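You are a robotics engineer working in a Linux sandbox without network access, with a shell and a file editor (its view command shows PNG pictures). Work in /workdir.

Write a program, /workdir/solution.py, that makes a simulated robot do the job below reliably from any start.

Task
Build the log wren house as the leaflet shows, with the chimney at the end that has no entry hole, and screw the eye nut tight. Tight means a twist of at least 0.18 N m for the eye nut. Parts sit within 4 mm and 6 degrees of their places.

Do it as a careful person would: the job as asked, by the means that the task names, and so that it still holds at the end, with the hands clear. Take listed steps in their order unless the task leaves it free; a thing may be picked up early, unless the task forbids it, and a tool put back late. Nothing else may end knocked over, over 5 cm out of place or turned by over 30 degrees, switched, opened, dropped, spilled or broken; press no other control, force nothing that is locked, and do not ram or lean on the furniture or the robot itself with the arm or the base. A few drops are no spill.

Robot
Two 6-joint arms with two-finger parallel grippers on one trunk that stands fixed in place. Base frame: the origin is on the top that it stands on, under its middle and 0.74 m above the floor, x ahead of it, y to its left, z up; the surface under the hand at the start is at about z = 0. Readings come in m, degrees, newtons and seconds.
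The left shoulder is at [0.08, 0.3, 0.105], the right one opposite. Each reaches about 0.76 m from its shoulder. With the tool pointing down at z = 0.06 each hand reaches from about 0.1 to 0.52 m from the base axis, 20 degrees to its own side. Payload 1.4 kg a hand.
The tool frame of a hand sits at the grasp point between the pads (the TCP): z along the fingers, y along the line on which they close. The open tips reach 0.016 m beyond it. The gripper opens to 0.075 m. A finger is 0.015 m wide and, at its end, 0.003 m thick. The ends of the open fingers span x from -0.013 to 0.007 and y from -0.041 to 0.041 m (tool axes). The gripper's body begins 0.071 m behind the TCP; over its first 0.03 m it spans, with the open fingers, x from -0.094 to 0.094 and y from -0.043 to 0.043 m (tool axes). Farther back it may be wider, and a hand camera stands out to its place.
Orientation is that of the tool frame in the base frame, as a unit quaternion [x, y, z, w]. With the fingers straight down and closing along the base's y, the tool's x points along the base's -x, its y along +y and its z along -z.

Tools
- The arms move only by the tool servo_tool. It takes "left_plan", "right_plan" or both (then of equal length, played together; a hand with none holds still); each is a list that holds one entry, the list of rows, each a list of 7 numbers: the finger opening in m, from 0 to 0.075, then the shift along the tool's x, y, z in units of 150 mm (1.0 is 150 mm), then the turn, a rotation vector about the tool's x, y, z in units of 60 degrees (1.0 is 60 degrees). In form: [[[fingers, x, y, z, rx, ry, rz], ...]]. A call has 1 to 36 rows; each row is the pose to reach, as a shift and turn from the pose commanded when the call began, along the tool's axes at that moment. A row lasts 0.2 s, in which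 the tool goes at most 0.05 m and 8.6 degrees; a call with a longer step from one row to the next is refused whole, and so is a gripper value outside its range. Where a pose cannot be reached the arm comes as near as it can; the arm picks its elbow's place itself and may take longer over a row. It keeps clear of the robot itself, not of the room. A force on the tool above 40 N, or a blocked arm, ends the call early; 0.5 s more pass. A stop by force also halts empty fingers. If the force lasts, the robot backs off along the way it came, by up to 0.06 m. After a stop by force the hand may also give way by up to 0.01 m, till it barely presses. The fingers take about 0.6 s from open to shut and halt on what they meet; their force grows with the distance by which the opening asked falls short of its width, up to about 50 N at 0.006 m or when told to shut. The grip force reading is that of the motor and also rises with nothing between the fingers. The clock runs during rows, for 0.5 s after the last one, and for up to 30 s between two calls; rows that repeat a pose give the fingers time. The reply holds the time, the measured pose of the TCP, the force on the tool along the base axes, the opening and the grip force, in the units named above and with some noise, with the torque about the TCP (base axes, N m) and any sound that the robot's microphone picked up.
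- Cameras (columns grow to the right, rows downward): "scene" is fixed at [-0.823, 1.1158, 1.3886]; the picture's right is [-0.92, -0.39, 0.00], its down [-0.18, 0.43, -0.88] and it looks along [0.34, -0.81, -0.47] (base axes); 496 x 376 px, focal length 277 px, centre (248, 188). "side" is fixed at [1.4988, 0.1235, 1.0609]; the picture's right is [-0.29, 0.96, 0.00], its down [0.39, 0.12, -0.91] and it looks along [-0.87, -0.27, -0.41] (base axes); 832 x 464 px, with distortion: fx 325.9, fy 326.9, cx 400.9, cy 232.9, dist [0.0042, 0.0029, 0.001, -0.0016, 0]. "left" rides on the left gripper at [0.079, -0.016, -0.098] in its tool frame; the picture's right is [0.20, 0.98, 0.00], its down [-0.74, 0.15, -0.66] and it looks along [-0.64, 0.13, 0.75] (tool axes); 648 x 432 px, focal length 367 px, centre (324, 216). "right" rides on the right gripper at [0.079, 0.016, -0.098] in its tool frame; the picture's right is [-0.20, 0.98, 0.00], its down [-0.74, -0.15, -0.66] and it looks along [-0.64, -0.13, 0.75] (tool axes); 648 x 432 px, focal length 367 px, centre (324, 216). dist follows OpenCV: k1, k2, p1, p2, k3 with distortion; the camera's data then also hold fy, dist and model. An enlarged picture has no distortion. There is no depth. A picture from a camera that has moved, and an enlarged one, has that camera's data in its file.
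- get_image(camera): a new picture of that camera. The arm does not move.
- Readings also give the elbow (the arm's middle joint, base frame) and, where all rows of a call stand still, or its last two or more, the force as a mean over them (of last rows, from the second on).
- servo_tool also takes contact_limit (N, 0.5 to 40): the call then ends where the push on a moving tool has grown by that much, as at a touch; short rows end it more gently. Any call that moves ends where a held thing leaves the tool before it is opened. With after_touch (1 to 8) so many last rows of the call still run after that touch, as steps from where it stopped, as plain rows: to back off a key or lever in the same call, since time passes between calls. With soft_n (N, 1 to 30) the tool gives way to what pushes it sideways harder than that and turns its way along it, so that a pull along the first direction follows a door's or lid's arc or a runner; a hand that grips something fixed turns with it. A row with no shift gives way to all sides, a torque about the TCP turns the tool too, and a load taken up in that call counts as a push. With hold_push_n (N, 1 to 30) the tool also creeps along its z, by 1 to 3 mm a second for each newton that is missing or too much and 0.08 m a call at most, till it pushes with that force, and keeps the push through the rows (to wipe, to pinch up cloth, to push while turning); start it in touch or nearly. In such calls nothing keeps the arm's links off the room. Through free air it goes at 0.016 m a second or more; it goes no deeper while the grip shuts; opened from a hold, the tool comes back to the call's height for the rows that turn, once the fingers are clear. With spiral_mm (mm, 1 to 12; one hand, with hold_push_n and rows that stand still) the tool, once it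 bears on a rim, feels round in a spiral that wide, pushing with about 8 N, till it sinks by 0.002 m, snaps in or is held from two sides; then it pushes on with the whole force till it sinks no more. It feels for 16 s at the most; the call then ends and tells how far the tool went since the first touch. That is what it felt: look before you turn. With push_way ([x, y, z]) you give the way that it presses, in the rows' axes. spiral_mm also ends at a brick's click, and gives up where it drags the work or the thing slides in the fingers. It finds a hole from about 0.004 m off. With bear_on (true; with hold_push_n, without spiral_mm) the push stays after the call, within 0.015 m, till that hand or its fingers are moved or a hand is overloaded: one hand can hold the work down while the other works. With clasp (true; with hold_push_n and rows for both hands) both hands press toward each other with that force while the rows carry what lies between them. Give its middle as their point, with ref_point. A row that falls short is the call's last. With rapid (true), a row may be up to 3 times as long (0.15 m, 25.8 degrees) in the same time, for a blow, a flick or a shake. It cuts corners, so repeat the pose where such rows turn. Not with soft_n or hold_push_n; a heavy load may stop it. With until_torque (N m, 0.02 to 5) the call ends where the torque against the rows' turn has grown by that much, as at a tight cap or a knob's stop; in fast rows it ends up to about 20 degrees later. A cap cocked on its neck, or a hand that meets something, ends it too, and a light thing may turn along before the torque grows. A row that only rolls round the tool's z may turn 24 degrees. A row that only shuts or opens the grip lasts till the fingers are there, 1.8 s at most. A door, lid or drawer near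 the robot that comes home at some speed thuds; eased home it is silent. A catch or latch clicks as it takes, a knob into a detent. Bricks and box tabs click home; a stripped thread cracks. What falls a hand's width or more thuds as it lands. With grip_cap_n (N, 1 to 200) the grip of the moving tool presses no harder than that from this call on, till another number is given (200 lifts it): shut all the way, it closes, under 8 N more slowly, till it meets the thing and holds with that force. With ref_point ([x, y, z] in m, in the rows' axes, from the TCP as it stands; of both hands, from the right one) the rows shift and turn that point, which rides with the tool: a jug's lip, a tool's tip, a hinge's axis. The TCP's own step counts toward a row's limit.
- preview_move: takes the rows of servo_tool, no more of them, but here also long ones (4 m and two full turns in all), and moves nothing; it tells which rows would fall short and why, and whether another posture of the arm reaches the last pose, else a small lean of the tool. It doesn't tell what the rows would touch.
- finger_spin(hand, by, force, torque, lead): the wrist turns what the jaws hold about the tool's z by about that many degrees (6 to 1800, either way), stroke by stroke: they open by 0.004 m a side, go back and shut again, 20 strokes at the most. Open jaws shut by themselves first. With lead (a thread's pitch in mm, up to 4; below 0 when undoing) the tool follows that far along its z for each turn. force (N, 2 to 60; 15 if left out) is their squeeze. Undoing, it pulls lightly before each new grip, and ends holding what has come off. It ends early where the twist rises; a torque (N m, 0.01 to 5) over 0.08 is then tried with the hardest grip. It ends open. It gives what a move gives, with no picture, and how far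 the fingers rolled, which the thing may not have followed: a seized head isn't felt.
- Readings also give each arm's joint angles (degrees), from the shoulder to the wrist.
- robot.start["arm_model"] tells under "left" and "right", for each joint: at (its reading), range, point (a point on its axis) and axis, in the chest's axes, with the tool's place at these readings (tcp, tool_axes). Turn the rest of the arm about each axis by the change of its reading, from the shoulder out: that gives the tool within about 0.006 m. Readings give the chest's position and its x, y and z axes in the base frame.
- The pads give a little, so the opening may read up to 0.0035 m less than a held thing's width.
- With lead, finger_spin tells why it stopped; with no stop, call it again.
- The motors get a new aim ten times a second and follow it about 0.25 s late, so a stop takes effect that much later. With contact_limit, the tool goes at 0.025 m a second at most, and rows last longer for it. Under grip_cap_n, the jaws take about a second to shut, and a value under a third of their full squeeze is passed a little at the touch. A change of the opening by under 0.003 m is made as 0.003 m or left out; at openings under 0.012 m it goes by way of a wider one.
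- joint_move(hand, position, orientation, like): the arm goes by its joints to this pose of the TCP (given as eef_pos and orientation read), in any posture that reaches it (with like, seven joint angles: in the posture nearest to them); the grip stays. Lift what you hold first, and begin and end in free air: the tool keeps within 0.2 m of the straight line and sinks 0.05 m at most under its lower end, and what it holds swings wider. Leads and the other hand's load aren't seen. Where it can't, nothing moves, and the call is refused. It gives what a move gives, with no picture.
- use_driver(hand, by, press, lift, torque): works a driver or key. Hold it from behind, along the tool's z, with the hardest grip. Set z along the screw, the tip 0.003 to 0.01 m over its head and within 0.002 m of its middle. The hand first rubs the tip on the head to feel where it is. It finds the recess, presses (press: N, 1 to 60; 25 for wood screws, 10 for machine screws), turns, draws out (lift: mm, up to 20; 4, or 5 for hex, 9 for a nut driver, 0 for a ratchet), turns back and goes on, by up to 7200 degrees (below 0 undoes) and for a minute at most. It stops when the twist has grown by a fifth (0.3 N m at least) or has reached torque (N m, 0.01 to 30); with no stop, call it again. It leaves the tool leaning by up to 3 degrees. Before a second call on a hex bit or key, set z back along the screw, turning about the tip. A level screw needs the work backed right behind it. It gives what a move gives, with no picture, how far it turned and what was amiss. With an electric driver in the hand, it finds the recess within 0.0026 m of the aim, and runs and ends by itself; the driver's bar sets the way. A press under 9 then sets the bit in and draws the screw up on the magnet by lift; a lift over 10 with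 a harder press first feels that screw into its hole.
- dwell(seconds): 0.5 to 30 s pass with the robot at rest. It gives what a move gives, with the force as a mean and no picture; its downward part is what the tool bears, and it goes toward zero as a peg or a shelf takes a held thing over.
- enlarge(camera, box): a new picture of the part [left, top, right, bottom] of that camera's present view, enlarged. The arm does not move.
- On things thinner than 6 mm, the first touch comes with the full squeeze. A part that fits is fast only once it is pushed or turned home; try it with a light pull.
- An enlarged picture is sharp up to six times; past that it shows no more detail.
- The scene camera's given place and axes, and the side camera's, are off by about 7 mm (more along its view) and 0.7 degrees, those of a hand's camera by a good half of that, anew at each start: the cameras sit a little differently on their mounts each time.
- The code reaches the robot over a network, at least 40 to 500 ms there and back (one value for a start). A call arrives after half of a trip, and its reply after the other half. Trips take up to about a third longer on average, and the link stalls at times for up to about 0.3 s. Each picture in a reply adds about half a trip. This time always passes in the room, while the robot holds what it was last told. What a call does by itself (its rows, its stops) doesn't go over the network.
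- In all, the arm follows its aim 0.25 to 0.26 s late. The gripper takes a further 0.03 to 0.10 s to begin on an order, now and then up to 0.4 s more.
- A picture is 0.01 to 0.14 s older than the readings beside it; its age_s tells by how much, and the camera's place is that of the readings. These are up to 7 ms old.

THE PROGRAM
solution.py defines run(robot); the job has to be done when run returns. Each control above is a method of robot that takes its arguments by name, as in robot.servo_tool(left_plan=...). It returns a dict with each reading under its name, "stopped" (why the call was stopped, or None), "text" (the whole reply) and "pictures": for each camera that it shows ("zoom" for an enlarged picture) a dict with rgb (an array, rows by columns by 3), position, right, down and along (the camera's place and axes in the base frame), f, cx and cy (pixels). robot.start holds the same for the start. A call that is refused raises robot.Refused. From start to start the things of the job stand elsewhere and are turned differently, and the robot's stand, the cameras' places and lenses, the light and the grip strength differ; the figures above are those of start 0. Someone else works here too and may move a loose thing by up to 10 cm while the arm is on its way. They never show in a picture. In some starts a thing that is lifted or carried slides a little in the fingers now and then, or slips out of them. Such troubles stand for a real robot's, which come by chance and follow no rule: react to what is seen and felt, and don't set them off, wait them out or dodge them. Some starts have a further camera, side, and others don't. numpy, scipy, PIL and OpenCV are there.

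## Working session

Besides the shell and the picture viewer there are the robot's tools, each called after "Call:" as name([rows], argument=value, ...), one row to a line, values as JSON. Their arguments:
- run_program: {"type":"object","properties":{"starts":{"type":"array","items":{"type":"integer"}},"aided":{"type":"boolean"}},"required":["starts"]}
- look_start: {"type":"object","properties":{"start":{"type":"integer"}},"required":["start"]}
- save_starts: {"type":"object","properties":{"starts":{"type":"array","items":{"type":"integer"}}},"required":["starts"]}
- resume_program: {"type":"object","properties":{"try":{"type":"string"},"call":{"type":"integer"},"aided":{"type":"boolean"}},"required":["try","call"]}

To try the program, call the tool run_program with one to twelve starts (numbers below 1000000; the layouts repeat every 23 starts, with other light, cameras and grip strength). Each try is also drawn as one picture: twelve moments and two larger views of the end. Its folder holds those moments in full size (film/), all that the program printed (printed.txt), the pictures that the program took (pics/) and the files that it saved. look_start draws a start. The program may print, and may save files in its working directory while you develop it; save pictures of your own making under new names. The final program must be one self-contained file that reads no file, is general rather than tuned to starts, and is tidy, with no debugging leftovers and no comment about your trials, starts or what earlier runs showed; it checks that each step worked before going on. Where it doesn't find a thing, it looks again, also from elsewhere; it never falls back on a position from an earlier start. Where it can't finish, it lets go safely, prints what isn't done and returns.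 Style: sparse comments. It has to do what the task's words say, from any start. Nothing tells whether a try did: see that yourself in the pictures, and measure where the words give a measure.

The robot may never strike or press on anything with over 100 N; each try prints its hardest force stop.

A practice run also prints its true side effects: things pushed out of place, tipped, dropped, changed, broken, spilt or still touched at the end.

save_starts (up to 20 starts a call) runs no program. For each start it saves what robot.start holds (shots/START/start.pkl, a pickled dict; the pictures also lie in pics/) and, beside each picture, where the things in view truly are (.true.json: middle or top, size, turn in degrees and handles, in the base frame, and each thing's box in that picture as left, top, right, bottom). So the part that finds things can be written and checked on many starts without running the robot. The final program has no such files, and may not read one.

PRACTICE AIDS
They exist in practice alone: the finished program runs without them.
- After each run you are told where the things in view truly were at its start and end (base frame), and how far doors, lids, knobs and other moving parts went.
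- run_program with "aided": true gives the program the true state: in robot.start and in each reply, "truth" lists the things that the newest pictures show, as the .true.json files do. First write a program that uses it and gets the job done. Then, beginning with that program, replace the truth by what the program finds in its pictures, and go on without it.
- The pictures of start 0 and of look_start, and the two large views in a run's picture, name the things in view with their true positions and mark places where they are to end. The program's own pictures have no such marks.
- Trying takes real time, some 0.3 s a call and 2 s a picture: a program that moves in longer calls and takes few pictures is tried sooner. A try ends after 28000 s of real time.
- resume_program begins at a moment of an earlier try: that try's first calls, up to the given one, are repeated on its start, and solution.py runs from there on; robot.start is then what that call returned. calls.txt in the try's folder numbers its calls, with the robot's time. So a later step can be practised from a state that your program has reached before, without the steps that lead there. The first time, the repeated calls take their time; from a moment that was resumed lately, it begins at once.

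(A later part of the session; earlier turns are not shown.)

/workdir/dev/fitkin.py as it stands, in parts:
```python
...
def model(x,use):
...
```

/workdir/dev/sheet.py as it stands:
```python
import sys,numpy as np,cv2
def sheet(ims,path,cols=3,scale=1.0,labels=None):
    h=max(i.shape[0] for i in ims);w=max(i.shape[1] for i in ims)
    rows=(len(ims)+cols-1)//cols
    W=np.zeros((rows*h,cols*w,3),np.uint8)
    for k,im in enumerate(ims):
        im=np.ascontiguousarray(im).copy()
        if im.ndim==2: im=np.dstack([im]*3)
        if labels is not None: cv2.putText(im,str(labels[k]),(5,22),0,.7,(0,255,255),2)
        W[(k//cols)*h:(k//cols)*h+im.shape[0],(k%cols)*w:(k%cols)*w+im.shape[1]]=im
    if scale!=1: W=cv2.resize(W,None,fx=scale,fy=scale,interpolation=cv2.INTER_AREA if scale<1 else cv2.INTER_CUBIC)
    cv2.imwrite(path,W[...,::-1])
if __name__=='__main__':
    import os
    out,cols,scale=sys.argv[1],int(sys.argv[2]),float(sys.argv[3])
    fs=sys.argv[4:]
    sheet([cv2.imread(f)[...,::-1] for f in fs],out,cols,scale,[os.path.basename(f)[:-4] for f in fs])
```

```bash
cd /workdir; cat runs/007_start1/log.txt | sed 's/  */ /g'
```

```text
jm 2.5 [-1.7 -0.7 0.1] [-0.2 0.6 -0.5]
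jm 3.8 [-1.7 -0.7 0. ] [-0.2 0.6 -0.5]
jm 5.1 [-1.7 -0.6 0. ] [-0.2 0.6 -0.5]
jm 6.5 [-1.8 -0.6 0. ] [-0.2 0.6 -0.5]
[0, 0, -30] [-6. 1.8 2.5] [ 0. 1.3 -0.5] | [-3.1 -0.4 0.7] [-0.2 0.3 -0.6] | [-3.2 -0.3 0.7] [-0.2 0.3 -0.6] [ 1.5 -0.3 1.2]
[1, 0, 0] [-3.8 -0.2 0.1] [-0.1 0.5 -0.5] | [-3.3 -0.1 0.6] [-0.2 0.3 -0.5] | [-3.2 -0.2 0.6] [-0.2 0.3 -0.5] [-3.2 1.7 -1. ]
[1, 0, 0] [-3.5 -0.2 0.2] [-0.1 0.3 -0.3] | [-3.3 -0.1 -0.2] [-0.1 0.5 -0.3] | [-3.1 -0.2 -0.2] [-0.1 0.3 -0.3] [-3.4 1.4 -0.8]
[1, 0, 0] [-2.2 -0.4 0.3] [-0.2 0.3 -0.2] | [-2.1 -0.4 0.3] [-0.2 0.3 -0.2] | [-2. -0.5 0.4] [-0.2 0.3 -0.2] [-3.4 1.6 -1. ]
[1, 0, 0] [-2.4 -0.2 -0.2] [-0.2 0.3 -0.1] | [-2.2 -0.3 -0.1] [-0.2 0.3 -0.1] | [-2.1 -0.3 -0.1] [-0.2 0.3 -0.1] [-3.5 1. -0.9]
[-1, 0, 0] [-1.1 -0.5 0.4] [-0.2 0.2 -0.1] | [-1. -0.5 0.4] [-0.2 0.2 -0.1] | [-1. -0.4 0.4] [-0.2 0.2 -0.1] [-0.2 0. 0.8]
[-1, 0, 0] [-0.5 -0.5 0.4] [-0.2 0.2 -0.2] | [-0.6 -0.5 0.4] [-0.2 0.2 -0.2] | [-0.5 -0.5 0.5] [-0.2 0.2 -0.2] [ 2.6 -1.2 0.7]
[-1, 0, 0] [-0.3 -0.4 0.1] [-0.1 0.3 -0.2] | [-0.4 -0.4 0.1] [-0.1 0.3 -0.2] | [-0.4 -0.4 0. ] [-0.1 0.3 -0.2] [ 3.2 -1.6 0.3]
[-1, 0, 0] [-0.2 -1. -0.3] [-0.1 0.5 -0.3] | [-0.3 -1. -0.3] [-0.1 0.5 -0.3] | [-0.4 -0.9 -0.3] [-0.1 0.5 -0.3] [ 3.7 -1. 0.6]
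[0, 1, 0] [-2. -0.6 -0.7] [ 0. 0.5 -0.2] | [-2.1 -0.5 -0.8] [ 0. 0.5 -0.2] | [-2.2 -0.5 -0.8] [ 0. 0.5 -0.2] [ 3.5 -1.4 0.7]
[0, 1, 0] [-2.2 -1.5 -0.8] [ 0. 0.5 -0.2] | [-2.2 -1.4 -0.8] [ 0. 0.5 -0.2] | [-2.3 -1.4 -0.7] [ 0. 0.5 -0.2] [ 2.7 -1.1 0.1]
[0, 1, 0] [-1.8 -1. -0.7] [0. 0.6 0. ] | [-1.8 -1. -0.7] [0. 0.6 0. ] | [-1.9 -0.9 -0.7] [0. 0.6 0. ] [ 3.3 -2.1 0.7]
[0, -1, 0] [-1.9 -0.9 -0.5] [ 0. 0.5 -0.1] | [-1.7 -1. -0.4] [ 0. 0.5 -0.1] | [-1.6 -1. -0.3] [ 0. 0.3 -0.1] [-0.9 0.4 -1.4]
[0, -1, 0] [-1.5 0. -0.3] [ 0. 0.3 -0.1] | [-1.5 -0.1 -0.2] [ 0. 0.3 -0.1] | [-1.4 -0.1 -0.1] [-0.1 0.3 -0.1] [-0.4 0. -0.8]
[0, -1, 0] [-1.9 -0.2 -0.4] [-0.1 0.3 -0.3] | [-1.9 -0.2 -0.3] [-0.1 0.3 -0.3] | [-1.8 -0.3 -0.3] [-0.1 0.3 -0.3] [ 0.1 0.5 -0.1]
[0, 0, 1] [-2. -0.3 -1.1] [-0.1 0.3 -0.3] | [-1.9 -0.3 -1. ] [-0.1 0.3 -0.3] | [-1.8 -0.4 -0.9] [-0.1 0.3 -0.3] [ 0.4 0.4 -1. ]
[0, 0, 1] [-0.3 -0.7 -0.4] [-0.2 0. -0.3] | [-0.2 -0.7 -0.3] [-0.2 0. -0.3] | [-0.1 -0.8 -0.2] [-0.2 0. -0.3] [-1.9 1.1 -1.3]
[0, 0, 1] [ 0. -0.6 -1. ] [-0.2 0. -0.3] | [ 0. -0.7 -1. ] [-0.2 0. -0.3] | [ 0.5 -0.7 -0.7] [-0.2 -0.1 -0.2] [-1.7 0.9 -1.6]
[0, 0, -1] [ 0.7 -0.6 0.2] [-0.2 -0.1 -0.2] | [ 0.7 -0.6 0.2] [-0.2 -0.1 -0.2] | [ 0.8 -0.7 0.2] [-0.2 -0.1 -0.2] [-1.2 0.6 -0.4]
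[0, 0, -1] [-0.1 -0.6 0.5] [-0.2 0. -0.3] | [-0.1 -0.6 0.4] [-0.2 0. -0.3] | [-0.2 -0.6 0.4] [-0.2 0.1 -0.3] [ 1.5 -0.5 0.8]
[0, 0, -1] [-0.6 -0.9 1. ] [-0.2 0.1 -0.3] | [-0.6 -0.9 1. ] [-0.1 0.1 -0.3] | [-0.6 -1. 0.5] [-0.1 0.1 -0.3] [-1.1 0.9 0.8]
[3, 0, 0] [-1.5 -0.3 0.2] [-0.1 0.2 -0.1] | [-0.9 -0.6 0.4] [-0.1 0.1 -0.1] | [-0.7 -0.7 0.5] [-0.1 0.1 -0.1] [-3.2 1.3 -1. ]
[-3, 0, 0] [-0.2 -0.4 0. ] [-0.1 0.3 -0.2] | [-0.3 -0.4 0. ] [ 0. 0.3 -0.2] | [-0.4 -0.3 0. ] [ 0. 0.3 -0.2] [ 3.2 -1.4 0.8]
[0, 3, 0] [-0.2 -1.4 -0.5] [0. 0.3 0.1] | [-0.3 -1.3 -0.5] [0. 0.3 0.1] | [-0.3 -1.3 -0.5] [0. 0.3 0.1] [ 3. -1.9 0.6]
[0, -3, 0] [-1. 0.3 -0.5] [ 0. 0.5 -0.2] | [-1.1 0.3 -0.5] [ 0. 0.5 -0.2] | [-1.1 0.3 -0.5] [ 0. 0.5 -0.2] [ 1.1 -0.1 -0. ]
[0, 0, 3] [ 0.8 -0.4 -1.6] [-0.1 0. -0.1] | [ 0.9 -0.5 -1.5] [-0.2 0. -0.1] | [ 1. -0.5 -1.4] [-0.2 0. -0.1] [-0.9 0.6 -1.4]
[0, 0, -3] [-0.7 0. -0.3] [ 0. 0.3 -0.2] | [-0.7 0.1 -0.4] [ 0. 0.3 -0.2] | [-0.8 0.1 -0.4] [ 0. 0.3 -0.2] [ 2.1 -0.8 0.9]
[10, 0, 0] [-0.8 -1. -0.1] [-0.2 -0.1 0.3] | [-0.3 -1.2 0. ] [-0.2 -0.1 0.3] | [-0.3 -1.3 0. ] [-0.2 -0.1 0.3] [-3.5 1.2 -1.1]
[-10, 0, 0] [-0.6 0.1 -0.6] [ 0. 0.5 -0.2] | [-1. 0.1 -0.8] [ 0.1 0.5 -0.2] | [-1.1 0.2 -0.8] [ 0.1 0.5 -0.2] [ 3.7 -1.1 0.6]
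[0, 10, 0] [-1.6 -0.9 -1. ] [0.1 0.5 0.6] | [-1.5 -0.7 -1.1] [0.1 0.5 0.5] | [-1.6 -0.6 -1.2] [0.1 0.5 0.5] [ 3.3 -2. 0.6]
[0, -10, 0] [-2.1 0.5 0. ] [-0.1 0.1 -0.6] | [-2. 0.3 0. ] [-0.1 0.1 -0.3] | [-1.9 0.2 0.1] [-0.1 0.1 -0.3] [-3. 1.9 -1. ]
[0, 0, 10] [ 1.1 -1.9 -0.7] [-0.3 -0.5 -0.5] | [ 0.2 -1.3 -0.3] [-0.2 -0.2 -0.3] | [ 0.3 -1.4 -0.2] [-0.2 -0.2 -0.3] [-1.8 1.3 -1.5]
[0, 0, -10] [-2.8 0.3 2.2] [ 0.1 0.5 -0.5] | [-2.1 0. 1.9] [ 0. 0.2 -0.5] | [-2.1 0. 1.8] [ 0. 0.2 -0.3] [-0.4 0.5 1.4]
[0, 0, 0] [-2.2 0. 1.8] [ 0. 0.2 -0.3] | [-2.2 0.1 1.7] [ 0. 0.3 -0.3] | [-2.3 0.1 1.6] [ 0. 0.3 -0.3] [-0.5 0.5 0.9]
[0, 0, 0] [-2.3 0.1 1.6] [ 0. 0.3 -0.3] | [-2.3 0.1 1.5] [ 0. 0.3 -0.3] | [-2.3 0.1 1.5] [ 0. 0.3 -0.3] [-0.6 0.4 0.6]
up [ 0.7 -1.2 -1. ] [-0.1 0. -0.3]
down [-1.6 0.3 0.9] [ 0.2 0.6 -0.3] [3.9, -2.9, 1.3]
down [-1.8 -0.1 0.9] [ 0.1 0.5 -0.3] [3.0, -2.1, 0.9]
down [-1.2 0. 1.7] [ 0.1 0.5 -0.3] [1.5, -1.3, 1.8]
down [-1.2 0.5 1.7] [ 0.1 0.3 -0.2] [0.6, -0.9, 1.2]
down [-1.1 0. 2.2] [ 0. 0.2 -0.3] [-0.2, 0.1, 1.7]
down [-1.7 -0.3 2. ] [ 0. 0.3 -0.3] [-0.4, 0.2, 2.4]
up [ 0.8 -2.5 -2.5] [-0.1 0. -0.3]
down [-1.4 -1.1 -0.4] [ 0.1 0.5 -0.3] [3.1, -0.7, 0.6]
down [-2.2 -0.2 -0.2] [ 0.2 0.6 -0.2] [3.5, -1.3, 0.8]
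down [-1.7 -0.8 0.7] [ 0.1 0.5 -0.3] [2.7, -0.9, 0.1]
down [-1.7 0.1 0.7] [ 0.1 0.5 -0.2] [1.7, -0.3, 2.1]
down [-2. 0.3 0.8] [ 0.1 0.5 -0.1] [1.5, -0.3, 1.9]
down [-2.3 -0.1 1.2] [ 0.1 0.3 -0.2] [0.8, -0.3, 1.5]
```

```bash
cd /workdir; for s in 2 6; do OMP_NUM_THREADS=1 python3 dev/fitkin.py runs/005_start$s | grep -A8 "^\[1, 1, 1, 0, 0\]"; done
```

```text
[1, 1, 1, 0, 0] rms [0.47 0.66 0.45 0.1  0.07 0.11] W [-16.43   5.19   4.79] [0.56 1.96 0.88] 1.7655817752229561
   off [-1.89  0.11  0.04  2.32 -0.51  0.55] cam [-1.91  0.38 -3.2 ] [-0.05  0.35 -0.41]
       comp [-0.    0.02  0.12  0.41  0.3  -1.34]
       dir [-0.   -0.04 -0.01  0.01 -0.04 -0.02]
       gsign [-0.    0.11  0.04  0.09  0.01  0.04]
   off [ 0.82 -0.01  0.05 -0.48 -1.67  0.27] cam [-1.85 -3.93 -2.47] [ 0.01 -0.09  0.29]
       comp [0.   0.04 0.03 0.36 0.23 0.16]
       dir [-0.07 -0.01 -0.   -0.03 -0.08 -0.08]
       gsign [ 0.   -0.01  0.05  0.11  0.14 -0.09]
[1, 1, 1, 0, 0] rms [0.54 0.78 0.52 0.15 0.11 0.11] W [-16.24  -4.2    5.56] [0.41 2.8  0.81] 1.4846934224080814
   off [ 0.22  0.68 -0.39  1.25  0.99  2.67] cam [-5.63  1.59 -3.61] [ 0.2   1.91 -1.78]
       comp [-0.   -0.    0.11  0.51  0.03 -0.22]
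       dir [-0.05 -0.03 -0.    0.01 -0.06 -0.01]
       gsign [-0.    0.68 -0.39  0.04  0.11 -0.19]
   off [-0.33 -0.03  0.32  0.58  0.   -1.35] cam [-3.55  1.53  5.4 ] [ 0.29  0.81 -1.05]
       comp [0.   0.06 0.03 0.51 1.02 0.26]
       dir [-0.01 -0.04  0.   -0.02 -0.05 -0.07]
       gsign [-0.   -0.03  0.32  0.09  0.08 -0.05]
```

```bash
cd /workdir; mkdir -p src; cat > src/a_geo.py <<'EOF'
"""Builds the log wren house with two arms, guided by their hand cameras."""
import itertools
import math

import cv2
import numpy as np
from scipy.spatial import ConvexHull
from scipy.spatial.transform import Rotation

MM = 0.001
DEG = math.pi / 180
EX, EY, EZ = np.eye(3)


# ---------------------------------------------------------------- geometry

def rot(v):
    return cv2.Rodrigues(np.array(v, float))[0]


def rotvec(R):
    return Rotation.from_matrix(R[:3, :3]).as_rotvec()


def frame(R=None, t=(0, 0, 0)):
    T = np.eye(4)
    if R is not None:
        T[:3, :3] = R
    T[:3, 3] = t
    return T


def shift(*t):
    return frame(None, t if len(t) == 3 else t[0])


def turn(v):
    return frame(rot(v))


def inv(T):
    return frame(T[:3, :3].T, -T[:3, :3].T @ T[:3, 3])


def put(T, points):
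    return np.asarray(points) @ T[:3, :3].T + T[:3, 3]


def unit(v):
    v = np.asarray(v, float)
    return v / np.maximum(np.linalg.norm(v, axis=-1, keepdims=True), 1e-12)


def norm(v):
    return np.linalg.norm(v, axis=-1)


def cross(a, b):
    return np.stack([a[..., 1] * b[..., 2] - a[..., 2] * b[..., 1],
                     a[..., 2] * b[..., 0] - a[..., 0] * b[..., 2],
                     a[..., 0] * b[..., 1] - a[..., 1] * b[..., 0]], -1)


def wrap(a, period=2 * math.pi):
    return (a + period / 2) % period - period / 2


def yaw_of(T):
    return math.atan2(T[1, 0], T[0, 0])


def flat(x, y, yaw, z=0.0):
    return frame(rot(EZ * yaw), (x, y, z))


def blend(A, B, t):
    R = rot(t * rotvec(B[:3, :3] @ A[:3, :3].T)) @ A[:3, :3]
    return frame(R, A[:3, 3] + t * (B[:3, 3] - A[:3, 3]))


def gap(A, B):
    return norm(A[:3, 3] - B[:3, 3]), norm(rotvec(A[:3, :3] @ B[:3, :3].T))


def twists(T):
    """Base-frame twists of small shifts along and turns about the axes of T."""
    R = T[:3, :3]
    return np.block([[R, cross(T[:3, 3], R.T).T], [np.zeros((3, 3)), R]])


# ---------------------------------------------------------------- kinematics

UPPER, FORE, FORE_UP, WRIST = 0.264, 0.245, 0.060, 0.074
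TCP_FROM_WRIST = np.array([0.044, 0.0, 0.1662])
TOOL_AHEAD = np.array([[0, 0, 1], [0, 1, 0], [-1, 0, 0]], float)


def joint_limits(side):
    base = (-173, 148) if side > 0 else (-148, 173)
    return np.array([base, (-88, 118), (2, 175), (-88, 88), (-88, 88), (-118, 118)]).T * DEG


def forward(side, q):
    """Tool pose, and a point and the axis of each joint."""
    Rb = rot(EZ * q[0])
    elbow = q[1] + q[2] - math.pi / 2
    R4 = Rb @ rot(EY * (elbow + q[3]))
    R5 = R4 @ rot(EZ * q[4])
    R = R5 @ rot(EX * q[5]) @ TOOL_AHEAD
    p1 = np.array([0.06, 0.3 * side, 0.105])
    p2 = p1 + Rb[:, 0] * 0.02
    p3 = p2 + UPPER * (math.sin(q[1]) * Rb[:, 0] + math.cos(q[1]) * EZ)
    p4 = p3 + Rb @ rot(EY * elbow) @ (FORE, 0, FORE_UP)
    p5 = p4 + WRIST * R4[:, 0]
    axes = np.array([EZ, Rb[:, 1], Rb[:, 1], Rb[:, 1], R4[:, 2], R5[:, 0]])
    return frame(R, p5 + R @ TCP_FROM_WRIST), np.array([p1, p2, p3, p4, p5, p5]), axes


def inverse(side, T):
    """Joint angles for one tool pose or a stack of them; NaN where out of reach."""
    R = T[..., :3, :3]
    w = T[..., :3, 3] - R @ TCP_FROM_WRIST - (0.06, 0.3 * side, 0.105)
    q1 = np.arctan2(w[..., 1], w[..., 0])
    c, s = np.cos(q1), np.sin(q1)
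    out = R[..., 0, 2] * c + R[..., 1, 2] * s
    across = R[..., 1, :] * c[..., None] - R[..., 0, :] * s[..., None]
    pitch = wrap(np.arctan2(-R[..., 2, 2], out) - 1) + 1
    q5 = np.arcsin(np.clip(across[..., 2], -1, 1))
    q6 = np.arctan2(across[..., 0], across[..., 1])
    r = np.hypot(w[..., 0], w[..., 1]) - 0.02 - WRIST * np.cos(pitch)
    z = w[..., 2] + WRIST * np.sin(pitch)
    d, fore = np.hypot(r, z), math.hypot(FORE, FORE_UP)
    with np.errstate(invalid="ignore"):
        q2 = np.arctan2(r, z) - np.arccos((UPPER ** 2 + d * d - fore ** 2) / (2 * UPPER * d))
        q3 = np.arccos((d * d - UPPER ** 2 - fore ** 2) / (2 * UPPER * fore)) + math.atan2(FORE_UP, FORE)
    return np.stack([q1, q2, q3, pitch - q2 - q3 + math.pi / 2, q5, q6], -1)


def leeway(side, q):
    """Angle left to the nearest joint limit; the elbow is kept off its straight line."""
    low, high = joint_limits(side)
    low[2] = 24 * DEG
    return np.nan_to_num(np.minimum(q - low, high - q).min(-1), nan=-1.0)


EOF
cat > src/b_shapes.py <<'EOF'
# ---------------------------------------------------------------- shapes of the parts

class Shape:
    """Convex pieces and marked lines (mm), sampled along their edges."""

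    def __init__(self, pieces, marks=(), step=2.0):
        self.pieces = [np.array(p, float) * MM for p in pieces]
        self.planes, edges = [], []
        for k, V in enumerate(self.pieces):
            hull = ConvexHull(V)
            eq = hull.equations
            self.planes.append(eq[np.unique(eq.round(5) + 0.0, axis=0, return_index=True)[1]])
            for i, corners in enumerate(hull.simplices):
                for n, j in enumerate(hull.neighbors[i]):
                    if j > i and eq[i, :3] @ eq[j, :3] < 0.99999:
                        edges.append((*V[np.delete(corners, n)], eq[i, :3], eq[j, :3], k))
        for line, normal in marks:
            line = np.array(line, float) * MM
            edges += [(a, b, unit(normal), unit(normal), -1) for a, b in zip(line, line[1:])]
        a, b, n1, n2, owner = map(np.array, zip(*edges))
        count = np.ceil(norm(b - a) / (step * MM) - 1e-6).astype(int)
        e = np.repeat(np.arange(len(a)), count)
        t = np.concatenate([(np.arange(n) + 0.5) / n for n in count])
        points = a[e] + t[:, None] * (b - a)[e]
        keep = np.ones(len(e), bool)
        for k, planes in enumerate(self.planes):
            buried = (points @ planes[:, :3].T + planes[:, 3]).max(1) < 2e-5
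            keep &= ~buried | (owner[e] == k) | (owner[e] < 0)
        e = e[keep]
        self.points, self.along, self.n1, self.n2 = points[keep], unit(b - a)[e], n1[e], n2[e]
        self.crease = ((n1 * n2).sum(1) < 0.55)[e] | (owner[e] < 0)
        self.length = (norm(b - a) / count)[e]
        self.corners = np.vstack(self.pieces)
        self.low, self.high = self.corners.min(0), self.corners.max(0)
        self.middle = (self.low + self.high) / 2
        self.radius = norm(self.corners - self.middle).max()
        self.bounds = np.c_[np.r_[np.eye(3), -np.eye(3)], np.r_[-self.high, self.low]]

    def distance(self, points):
        """Lower bound of each point's distance; negative inside."""
        return np.min([(points @ p[:, :3].T + p[:, 3]).max(-1) for p in self.planes], axis=0)


def box(x, y, z):
    spans = [(-v / 2, v / 2) if np.isscalar(v) else v for v in (x, y, z)]
    return np.array(list(itertools.product(*spans)), float)


def circle(radius, n=16):
    t = np.arange(n + 1) * 2 * math.pi / n
    return radius * np.c_[np.cos(t), np.sin(t)]


def prism(outline, axis, *levels):
    return np.vstack([np.insert(np.array(outline, float), axis, v, axis=1) for v in levels])


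def lathe(*rings):
    return np.vstack([prism(circle(r)[:-1], 2, z) for r, z in rings])


def square(side):
    return side / 2 * np.array([(-1, -1), (1, -1), (1, 1), (-1, 1), (-1, -1)])


DIM = dict(
    log_l=80, log_w=10.5, log_h=11, log_e=2.6, notch_c=52, notch_w=24.5, floor=5.5,
    base_x=85, base_y=80, base_z=16, sill_z=16, sill_c=52, rod_r=3, rod_z=190, washer=8,
    cleat_l=60, cleat_w=14, cleat_z=10, cleat_x=86, cleat_y=81,
    gable_l=80, gable_t=10.5, eave=13, apex=69, gable_n=5.5, gable_c=52, gable_w=24.5,
    peg_s=60, peg_r=3, peg_l=12, entry_z=32, entry_r=14,
    roof_l=90, roof_w=52.5, roof_t=5, handle_l=80, handle_w=14, handle_z=21, handle_y=0,
    hole_c=52, hole_y=0, hole_r=4,
    ridge_l=90, ridge_w=18, ridge_h=20, ridge_v=12, ridge_f=17.5, ridge_r=3.7, stub_x=52, stub_w=10, stub_z=32,
    chimney_w=24, chimney_h=30, flue=11.5,
    collar_r=10, collar_h=12, ring_z=27, ring_r=13, wire=3.2)


def log_pieces(d, bottom=None):
    def outline(z):
        y = d["log_w"] * np.maximum(1 - np.abs(z / d["log_h"]) ** d["log_e"], 0) ** (1 / d["log_e"])
        return np.r_[np.c_[y, z], np.c_[-y, z]]
    half = np.r_[0.45 * d["floor"], d["floor"], d["log_h"] * np.array([0.68, 0.82, 0.92, 0.98, 1.0])]
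    z = np.r_[0.0, half, -half] if bottom is None else np.r_[half, bottom]
    full, band = outline(z), outline(z[np.abs(z) <= d["floor"]])
    inner, outer = d["notch_c"] - d["notch_w"] / 2, d["notch_c"] + d["notch_w"] / 2
    pieces, marks, w = [prism(full, 0, -inner, inner)], [], outline(half[1:2])[0, 0]
    for s in (1, -1):
        pieces += [prism(band, 0, s * inner, s * outer), prism(full, 0, s * outer, s * d["log_l"])]
        for x, up in itertools.product((inner, outer), (1, -1) if bottom is None else (1,)):
            marks.append(([(s * x, -w, up * d["floor"]), (s * x, w, up * d["floor"])], EZ * up))
    return pieces, marks


def base_pieces(d):
    pieces = [box(2 * d["base_x"], 2 * d["base_y"], (0, d["base_z"])),
              lathe((d["rod_r"], d["base_z"]), (d["rod_r"], d["rod_z"] - 1.5), (d["rod_r"] - 1, d["rod_z"]))]
    marks = [(prism(circle(d["washer"]), 2, d["base_z"] + 1), EZ)]
    for s in (1, -1):
        at = np.array([0, s * d["sill_c"], d["sill_z"]])
        sill, lines = log_pieces(d, bottom=d["base_z"] - d["sill_z"])
        pieces += [p + at for p in sill]
        marks += [(line + at, normal) for line, normal in lines]
    return pieces, marks


def cleat_pieces(d):
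    out, z = np.array([0, d["cleat_w"]]), (0, d["cleat_z"])
    return [p for s in (1, -1) for p in (box(s * (d["cleat_x"] + out), d["cleat_l"], z),
                                         box(d["cleat_l"], s * (d["cleat_y"] + out), z))], []


def gable_pieces(d, entry):
    end, n, t = d["gable_l"], d["gable_n"], d["gable_t"]
    inner, outer = d["gable_c"] - d["gable_w"] / 2, d["gable_c"] + d["gable_w"] / 2
    slope = math.atan2(d["apex"] - d["eave"], end)
    pieces = [prism([(-end, n), (end, n), (end, d["eave"]), (0, d["apex"]), (-end, d["eave"])], 1, -t, t),
              box(2 * inner, 2 * t, (0, n))]
    marks = []
    for s in (1, -1):
        peg = lathe((d["peg_r"], 0), (d["peg_r"], d["peg_l"] - 0.8), (d["peg_r"] - 0.8, d["peg_l"]))
        pieces += [box((s * outer, s * end), 2 * t, (0, n)),
                   (peg + EX * s * d["peg_s"]) @ rot(EY * s * slope).T + EZ * d["apex"]]
        if entry:
            marks.append((prism(circle(d["entry_r"], 24) + (0, d["entry_z"]), 1, s * t), EY * s))
    return pieces, marks


def roof_pieces(d):
    w, z = d["handle_w"] / 2, d["handle_z"]
    section = np.array([(s * y, h) for s in (1, -1) for y, h in ((w, d["roof_t"]), (w, z - 2), (w - 2, z))])
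    handle = prism(section + (d["handle_y"], 0), 0, -d["handle_l"] / 2, d["handle_l"] / 2)
    holes = [(prism(circle(d["hole_r"]) + (s * d["hole_c"], d["hole_y"]), 2, d["roof_t"]), EZ) for s in (1, -1)]
    return [box(2 * d["roof_l"], 2 * d["roof_w"], (0, d["roof_t"])), handle], holes


def ridge_pieces(d):
    w, h = d["ridge_w"], d["ridge_h"]
    halves = [prism([(0, d["ridge_v"]), (s * d["ridge_f"], 0), (s * w, 0), (s * w, h), (0, h)],
                    0, -d["ridge_l"], d["ridge_l"]) for s in (1, -1)]
    stub = box(d["stub_w"], d["stub_w"], (h, d["stub_z"])) + EX * d["stub_x"]
    return halves + [stub], [(prism(circle(d["ridge_r"]), 2, h), EZ)]


def chimney_pieces(d):
    w, h = d["chimney_w"], d["chimney_h"]
    return [box(w, w, (0, h))], [(prism(square(d["flue"]), 2, z), EZ * s) for z, s in ((0, -1), (h, 1))]


def nut_pieces(d):
    r, h = d["collar_r"], d["collar_h"]
    wire = circle(d["wire"], 12)[:-1]
    hoops = [np.c_[c * (d["ring_r"] + wire[:, 0]), wire[:, 1], d["ring_z"] + s * (d["ring_r"] + wire[:, 0])]
             for c, s in circle(1)]
    collar = lathe((r - 0.8, 0), (r, 0.8), (r, h - 0.8), (r - 0.8, h))
    return [collar] + [np.r_[a, b] for a, b in zip(hoops, hoops[1:])], [(prism(circle(3), 2, 0), -EZ)]


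BUILD = dict(log=log_pieces, base=base_pieces, cleats=cleat_pieces, roof=roof_pieces, ridge=ridge_pieces,
             plain=lambda d: gable_pieces(d, False), entry=lambda d: gable_pieces(d, True),
             chimney=chimney_pieces, nut=nut_pieces)
SHAPES = {kind: Shape(*build(DIM), step=1.0 if kind in ("nut", "chimney") else 2.0)
          for kind, build in BUILD.items()}


EOF
cat > src/c_vision.py <<'EOF'
# ---------------------------------------------------------------- poses as unknowns

class Var:
    """Unknown numbers with a Gaussian prior."""

    def __init__(self, sigma, mean=None):
        self.sigma = np.array(sigma, float)
        self.mean = np.zeros(len(sigma)) if mean is None else np.array(mean, float)
        self.x = self.mean.copy()


def nudge(x):
    return frame(rot(x[3:]), x[:3])


class ArmModel:
    """How the true hand and its camera differ from the motors' readings."""

    def __init__(self, side):
        self.side = side
        self.zero = Var(np.array([1.5, 0.7, 0.7, 2.0, 1.5, 2.0]) * DEG, np.array([0, 0, 0, 0.5, 0, 0]) * DEG)
        self.sag = Var(np.array([0.05, 0.5, 0.5, 1.0, 1.5, 0.05]) * DEG, np.array([0, 1, 1, 3, 3, 0]) * DEG)
        self.mount = Var([4 * MM] * 3 + [0.4 * DEG] * 3)
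        right, along = unit([0.2030 * side, 0.9792, 0]), unit([-0.6430, 0.1333 * side, 0.7542])
        self.camera = frame(np.c_[right, np.cross(along, right), along], (0.0786, -0.0163 * side, -0.098))

    def levers(self, q):
        T, points, axes = forward(self.side, q)
        return -cross(axes, put(T, (-0.03, 0, -0.09)) - points)[:, 2]

    def error(self, q):
        lever = self.levers(q)
        play = np.array([0, 0, 0, 0.09, 0.07, 0]) * DEG * np.tanh(lever / 0.015)
        return self.zero.x + self.sag.x * lever + play

    def tool(self, q):
        return forward(self.side, q + self.error(q))[0]

    def joints(self, T):
        """Readings at which the true tool stands at T."""
        q = inverse(self.side, T)
        return q - self.error(q - self.zero.x) if np.isfinite(q).all() else q

    def eye(self):
        return self.camera @ nudge(self.mount.x)


class Stance:
    """One arm at rest at given readings."""

    def __init__(self, model, q, opening, slack=0.1):
        self.model, self.q, self.opening = model, q, opening
        self.slack = Var(np.array([1, 0.7, 0.7, 1, 1, 1]) * slack * DEG)
        self.lever, self.play = model.levers(q), model.error(q) - model.zero.x - model.sag.x * model.levers(q)

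    def state(self):
        m = self.model
        T, points, axes = forward(m.side, self.q + m.zero.x + m.sag.x * self.lever + self.play + self.slack.x)
        J = np.r_[cross(points, axes).T, axes.T]
        return T, {m.zero: J, m.sag: J * self.lever, self.slack: J}

    def camera(self):
        T, links = self.state()
        T = T @ self.model.eye()
        return T, {**links, self.model.mount: twists(T)}


class Body:
    """A part; its pose is given in the base frame, or in the tool frame of the arm that holds it."""

    def __init__(self, kind, pose, holder=None):
        self.kind, self.shape, self.holder = kind, SHAPES[kind], holder
        self.set(pose)

    def set(self, pose, shift_mm=0.01, turn_deg=0.01):
        self.origin = pose.copy()
        self.var = Var(np.r_[np.ones(3) * shift_mm * MM, np.ones(3) * turn_deg * DEG])

    def loosen(self, shift_mm, turn_deg):
        self.set(self.pose, shift_mm, turn_deg)

    @property
    def pose(self):
        return self.origin @ nudge(self.var.x)

    def state(self, stances):
        T, links = (np.eye(4), {}) if self.holder is None else stances[self.holder].state()
        T = T @ self.pose
        return T, {**links, self.var: twists(T)}


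# ---------------------------------------------------------------- fitting edges

class View:
    """A hand camera's picture, with the stances of both arms."""

    def __init__(self, picture, side, stances):
        self.rgb, self.side, self.stances = picture["rgb"], side, stances
        self.f, self.centre = picture["f"], np.array([picture["cx"], picture["cy"]]) - 0.5
        self.size = np.array(self.rgb.shape[1::-1])

    def camera(self):
        return self.stances[self.side].camera()

    def project(self, C, points):
        local = (points - C[:3, 3]) @ C[:3, :3]
        depth = np.where(local[..., 2:] > 0.01, local[..., 2:], np.nan)
        return np.nan_to_num(local[..., :2] / depth * self.f + self.centre, nan=-1e4), local

    def within(self, uv, margin=2):
        return ((uv > margin) & (uv < self.size - 1 - margin)).all(-1)

    def sample(self, uv):
        return cv2.remap(self.rgb, uv.astype(np.float32), None, cv2.INTER_LINEAR, borderMode=cv2.BORDER_REPLICATE)


def pierces(planes, points, eye, grow):
    """Which of the sight lines from the points to the eye pass through a convex piece."""
    a = points @ planes[:, :3].T + planes[:, 3] - grow
    b = planes[:, :3] @ eye + planes[:, 3] - grow
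    t = a / np.where(np.abs(a - b) < 1e-12, 1e-12, a - b)
    enter = np.where(a > 0, np.where(b > 0, 2.0, t), 0.0).max(1)
    leave = np.where((a <= 0) & (b > 0), t, 1.0).min(1)
    return enter < leave


def hidden(points, eye, blockers):
    out = np.zeros(len(points), bool)
    for shape, T, grow in blockers:
        Ti = inv(T)
        p, e = put(Ti, points), put(Ti, eye)
        near = np.flatnonzero(pierces(shape.bounds, p, e, max(grow, 0)) & ~out)
        for planes in shape.planes:
            if len(near):
                hit = pierces(planes, p[near], e, grow)
                out[near[hit]] = True
                near = near[~hit]
    return out


def blockers_in(view, bodies):
    return [(b.shape, b.state(view.stances)[0], -0.15 * MM) for b in bodies] + robot_blockers(view)


def robot_blockers(view):
    return []


class Edges:
    """The visible edge points of one body in one view, and the picture's edges near them."""

    def __init__(self, view, body, blockers, reach, limit=400):
        self.view, self.body = view, body
        shape, T, C = body.shape, body.state(view.stances)[0], view.camera()[0]
        sight = unit(put(inv(T), C[:3, 3]) - shape.points)
        f1, f2 = (sight * shape.n1).sum(1), (sight * shape.n2).sum(1)
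        rim = f1 * f2 < 0
        i = np.flatnonzero(rim | (shape.crease & (np.minimum(f1, f2) > 0.12)))
        world = put(T, shape.points[i])
        uv, local = view.project(C, world)
        ok = view.within(uv, 4)
        ok[ok] = ~hidden(world[ok], C[:3, 3], blockers)
        i, uv, local = i[ok], uv[ok], local[ok]
        d = shape.along[i] @ (C[:3, :3].T @ T[:3, :3]).T
        tangent = d[:, :2] - local[:, :2] * d[:, 2:] / local[:, 2:]
        pixels = norm(tangent) * shape.length[i] * view.f / local[:, 2]
        share = np.minimum(pixels / max(4.0, pixels.sum() / limit), 1) * (norm(tangent) > 0.15)
        ok = np.diff(np.floor(np.r_[0, np.cumsum(share)] + 1e-6)) > 0
        self.index, self.uv, self.tangent = i[ok], uv[ok], unit(tangent[ok])
        self.points, self.rim, self.count = shape.points[self.index], rim[self.index], int(ok.sum())
        self.normal = self.tangent[:, ::-1] * (1, -1)
        if self.count:
            self.scale = view.f / np.median(local[ok, 2])
            self.reach = int(np.clip(reach * self.scale, 3, 60))
            self.search()

    def search(self):
        steps = np.arange(-self.reach - 4, self.reach + 5)
        grid = self.uv[:, None] + steps[None, :, None] * self.normal[:, None]
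        rgb = np.mean([self.view.sample(grid + k * self.tangent[:, None]) for k in (-2, -1, 0, 1, 2)], axis=0)
        colour = np.log(rgb + 12) @ np.array([[0.3, 2.5, 0], [0.55, -2.5, 1.2], [0.15, 0, -1.2]])
        slope = (colour[:, 2:] - colour[:, :-2]) / 2
        size = norm(slope)
        sharp = norm(slope[:, 3:-3] - 0.35 * (slope[:, 6:] + slope[:, :-6]))
        left, mid, right = size[:, 2:-4], size[:, 3:-3], size[:, 4:-2]
        peak = (mid >= left) & (mid > right) & self.view.within(grid[:, 4:-4], 1)
        strength = np.where(peak, np.minimum(sharp, mid), 0)
        best = np.argsort(-strength, axis=1)[:, :5]
        place = steps[4:-4] + 0.5 * (left - right) / np.minimum(left - 2 * mid + right, -1e-9)
        self.found = np.take_along_axis(place, best, 1)
        strength = np.take_along_axis(strength, best, 1)
        self.weight = strength ** 2 / (strength ** 2 + 0.03 ** 2)
        self.weight *= np.sqrt(strength / np.maximum(strength[:, :1], 1e-6))

    def linear(self, T, C):
        """Each point's present offset along its normal (pixels) and its gradient by the body's twist."""
        world = put(T, self.points)
        uv, local = self.view.project(C, world)
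        g = np.c_[self.normal, -(self.normal * local[:, :2]).sum(1) / local[:, 2]] * self.view.f / local[:, 2:]
        g = g @ C[:3, :3].T
        return ((uv - self.uv) * self.normal).sum(1), np.c_[g, cross(world, g)]

    def match(self, offset, sigma):
        miss = self.found - offset[:, None]
        w = self.weight * np.exp(-0.5 * (miss / sigma) ** 2)
        total = w.sum(1)
        return (w * miss).sum(1) / np.maximum(total, 1e-9), total / (total + 0.15)

    def agreement(self, sigma=1.2):
        offset = self.linear(self.body.state(self.view.stances)[0], self.view.camera()[0])[0]
        return (self.weight * np.exp(-0.5 * ((self.found - offset[:, None]) / sigma) ** 2)).max(1)


def linearise(edges, columns, size):
    cameras, out = {}, []
    for e in edges:
        if e.view not in cameras:
            cameras[e.view] = e.view.camera()
        C, moves_camera = cameras[e.view]
        T, moves_body = e.body.state(e.view.stances)
        A = np.zeros((6, size))
        for links, sign in ((moves_body, 1), (moves_camera, -1)):
            for var, J in links.items():
                if var in columns:
                    A[:, columns[var]] += sign * J
        out.append((e, *e.linear(T, C), A))
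    return out


def fit(views, bodies, free, others=(), reaches=(3.0, 1.2)):
    """Moves the free unknowns until the bodies' edges lie on those of the pictures."""
    ends = np.cumsum([len(v.x) for v in free])
    columns = {v: slice(end - len(v.x), end) for v, end in zip(free, ends)}
    prior, mean = np.concatenate([v.sigma for v in free]) ** -2, np.concatenate([v.mean for v in free])
    edges, H = [], np.diag(prior)
    for reach in reaches:
        edges = []
        for view in views:
            blockers = blockers_in(view, [*bodies, *others])
            edges += [e for e in (Edges(view, b, blockers, reach * MM) for b in bodies) if e.count > 3]
        for part in (0.5, 0.4, 0.3, 0.22, 0.15, 0.1, 0.07, 0.0):
            x = np.concatenate([v.x for v in free])
            H, g = np.diag(prior), prior * (mean - x)
            for e, offset, J, A in linearise(edges, columns, ends[-1]):
                sigma = max(0.8, 0.2 * MM * e.scale, part * e.reach)
                miss, w = e.match(offset, sigma)
                w = w / (2 * max(1.0, 0.5 * sigma)) ** 2
                used = np.flatnonzero(A.any(0))
                A = A[:, used]
                H[np.ix_(used, used)] += A.T @ ((J.T * w) @ J) @ A
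                g[used] += A.T @ (J.T @ (w * miss))
            step = np.linalg.solve(H, g)
            for v in free:
                v.x = v.x + step[columns[v]]
    return edges


EOF
cat > dev/lib.py <<'EOF'
import glob,pickle,sys,time,os
for _f in sorted(glob.glob('/workdir/src/*.py')):
    exec(compile(open(_f).read(),_f,'exec'))
sys.path.insert(0,'/workdir/dev')
from sheet import sheet
np.set_printoptions(precision=2,suppress=True,linewidth=200)
def draw(view,bodies,others=(),up=1,edges=None):
    im=cv2.resize(view.rgb,None,fx=up,fy=up,interpolation=cv2.INTER_CUBIC) if up!=1 else view.rgb.copy()
    bl=blockers_in(view,[*bodies,*others])
    for b in bodies:
        e=Edges(view,b,bl,1.2*MM,limit=2000)
        if not e.count: continue
        a=e.agreement()
        for p,k in zip((e.uv+.5)*up-.5,a):
            cv2.circle(im,tuple(np.round(p*16).astype(int).tolist()),12,(0,255,0) if k>.3 else (0,120,255),-1,cv2.LINE_AA,4)
    return im
def readq(side,r):
    a=np.delete(r[('left','right')[side<0]+'_joint angles'],2)*DEG
    return np.array([-side*a[0],a[1],a[2],a[3],side*(a[4]-math.pi/2),-side*a[5]])
EOF
cat > dev/t1.py <<'EOF'
from lib import *
D=pickle.load(open('/workdir/runs/005_start1/data.pkl','rb'))
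for d in D[::15]:
    s=d['s'];h=('left','right')[s<0];q=readq(s,d['r']);T=forward(s,q)[0]
    print((T[:3,3]-d['r'][h+'_eef_pos'])*1e3,abs(inverse(s,T)-q).max(),np.degrees(rotvec(T[:3,:3]@Rotation.from_quat(d['r'][h+'_orientation']).as_matrix().T)))
for k,s in SHAPES.items():print(k,len(s.points),sum(len(p) for p in s.planes))
EOF
cd dev; time python3 t1.py
```

```text
[ 0.07 -0.1   0.29] 2.220446049250313e-16 [ 0.06 -0.04 -0.07]
[-0.2  -0.01 -0.24] 4.440892098500626e-16 [ 0.03 -0.04 -0.07]
[-0.06 -0.09 -0.32] 4.440892098500626e-16 [-0.01  0.03 -0.07]
[-0.02  0.13 -0.18] 2.220446049250313e-16 [-0.06 -0.05 -0.06]
[ 0.21 -0.12  0.21] 2.220446049250313e-16 [ 0.03 -0.03 -0.01]
[-0.16  0.39  0.07] 4.440892098500626e-16 [ 0.03 -0.05  0.11]
[-0.01  0.17 -0.13] 4.440892098500626e-16 [-0.05 -0.04  0.12]
log 2180 114
base 4180 174
cleats 672 24
roof 822 14
ridge 724 20
plain 795 93
entry 891 93
chimney 408 6
nut 1566 274
real	0m0.535s
user	0m0.490s
sys	0m0.166s
```

```bash
cd /workdir/dev; cat > boot.py <<'EOF'
from lib import *
import json
from scipy.optimize import least_squares
def truth(start):
    T={}
    for f in glob.glob(f'/workdir/shots/{start}/pics/*.true.json'):
        for t in json.load(open(f))['things']:T[(t['name'],tuple(t['centre']))]=t
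    out=[]
    for t in T.values():
        k={'notched log':'log','entry gable':'entry','plain gable':'plain','roof board':'roof'}[t['name']]
        out.append(Body(k,flat(*t['centre'][:2],(t['yaw']+(90 if k=='roof' else 0))*DEG,.011 if k=='log' else 0)))
    return out
def load(run,models):
    D=pickle.load(open(f'/workdir/runs/{run}/data.pkl','rb'));V=[];Z=[]
    for d in D:
        s=d['s'];st={s:Stance(models[s],readq(s,d['r']),.075)}
        V.append(View(d['p'],s,st))
        for n,p in d.get('z',[]):
            Z.append(View(p,s,st));Z[-1].name=f"{n} {d['i']}"
    return V,Z
def calib_sfm(run,V,models,W,sc):
    S=pickle.load(open(f'/workdir/runs/{run}/sfm.pkl','rb'))
    for s,m in models.items():
        idx=[i for i in range(len(V)) if V[i].side==s and S['cnt'][i]>60]
        def f(x):
            m.zero.x=x[:6];m.mount.x=x[6:];r=[]
            for i in idx:
                M=W@frame(S['R'][i],S['C'][i]*sc);C=V[i].camera()[0]
                r+=[(M[:3,3]-C[:3,3])*1e3,rotvec(M[:3,:3]@C[:3,:3].T)/DEG*5]
            return np.concatenate(r+[x[:6]/m.zero.sigma,x[6:]/m.mount.sigma])
        r=least_squares(f,np.zeros(12));f(r.x);print(s,r.fun.std(),m.zero.x/DEG,m.mount.x[:3]*1e3,m.mount.x[3:]/DEG)
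# crude own-finger mask from the pictures
def add_masks(V):
    M={}
    for s in(1,-1):
        med=np.median(np.array([v.rgb.max(2) for v in V if v.side==s]),0);m=(med<100).astype(np.uint8)
        M[s]=cv2.dilate(cv2.morphologyEx(m,cv2.MORPH_OPEN,np.ones((3,3))),np.ones((9,9)))>0
    def within(self,uv,margin=2):
        ok=((uv>margin)&(uv<self.size-1-margin)).all(-1)
        p=np.clip((uv-self.centre)*366.9/self.f+[323.5,215.5],0,[647,431]).astype(int)
        return ok&~M[self.side][p[...,1],p[...,0]]
    View.within=within
    return M
if __name__=='__main__':
    models={1:ArmModel(1),-1:ArmModel(-1)}
    V,_=load('005_start1',models);add_masks(V)
    calib_sfm('005_start1',V,models,nudge(np.r_[-14.5e-3,-5.35e-3,2.96e-3,np.array([-.42,1.69,.76])*DEG]),1.0177)
    B=truth(1)
    for b in B:b.loosen([.5,.5,.01],[.01,.01,.4])
    L=[b for b in B if b.kind=='log']
    t=time.time()
    free=[v for m in models.values() for v in(m.zero,m.mount,m.sag)]+[b.var for b in L]
    E=fit(V[::2],L,free,others=[b for b in B if b.kind!='log'],reaches=(8,4,2))
    print(time.time()-t,np.mean(np.concatenate([e.agreement() for e in E])))
    for m in models.values():print(m.zero.x/DEG,m.sag.x/DEG,m.mount.x[:3]*1e3,m.mount.x[3:]/DEG)
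    print(np.array([np.r_[b.var.x[:2]*1e3,b.var.x[5]/DEG] for b in L]).T)
    pickle.dump({s:(m.zero.x,m.sag.x,m.mount.x) for s,m in models.items()},open('cal1.pkl','wb'))
    B+=[Body('base',flat(.332,.031,0)),Body('cleats',flat(.332,.031,0)),Body('ridge',flat(.605,-.258,120*DEG)),Body('chimney',flat(.17,.129,.5))]
    sheet([draw(V[i],B) for i in(16,28,64,87)],'/workdir/v/a.png',2,1.3)
EOF
OMP_NUM_THREADS=1 python3 boot.py
```

```text
1 0.645842180843969 [0.31 0.65 0.08 1.77 0.28 1.88] [-6.05  0.61 -1.96] [-0.02 -0.23  0.07]
-1 0.606557359646955 [ 0.7   0.48 -0.19  0.39 -0.7  -4.27] [-1.54  0.82 -6.07] [ 0.23  0.17 -0.04]
5.0497448444366455 0.45448442715381904
[ 0.45  1.51 -0.07  1.04 -0.11  2.03] [ 0.   -0.52  1.22  4.17  5.53  0.  ] [-8.03 -0.37 -4.15] [0.03 0.08 0.41]
[ 0.54  1.01 -1.17  0.86 -0.65 -4.78] [ 0.    1.81  0.16  0.48 -3.9  -0.  ] [-1.57  1.9  -7.03] [ 0.18  0.1  -0.13]
[[ 0.33  0.09 -0.46 -1.27 -1.   -0.21  0.56  0.16 -0.31 -0.07  0.66 -0.41]
 [-1.2   0.48  0.05  0.64  2.3   1.27  1.24 -1.11  0.61 -2.28 -1.73 -0.95]
 [-0.02 -1.75 -0.67  0.43  0.84  0.96 -0.55  0.78 -1.3   0.4   0.65  0.38]]
```

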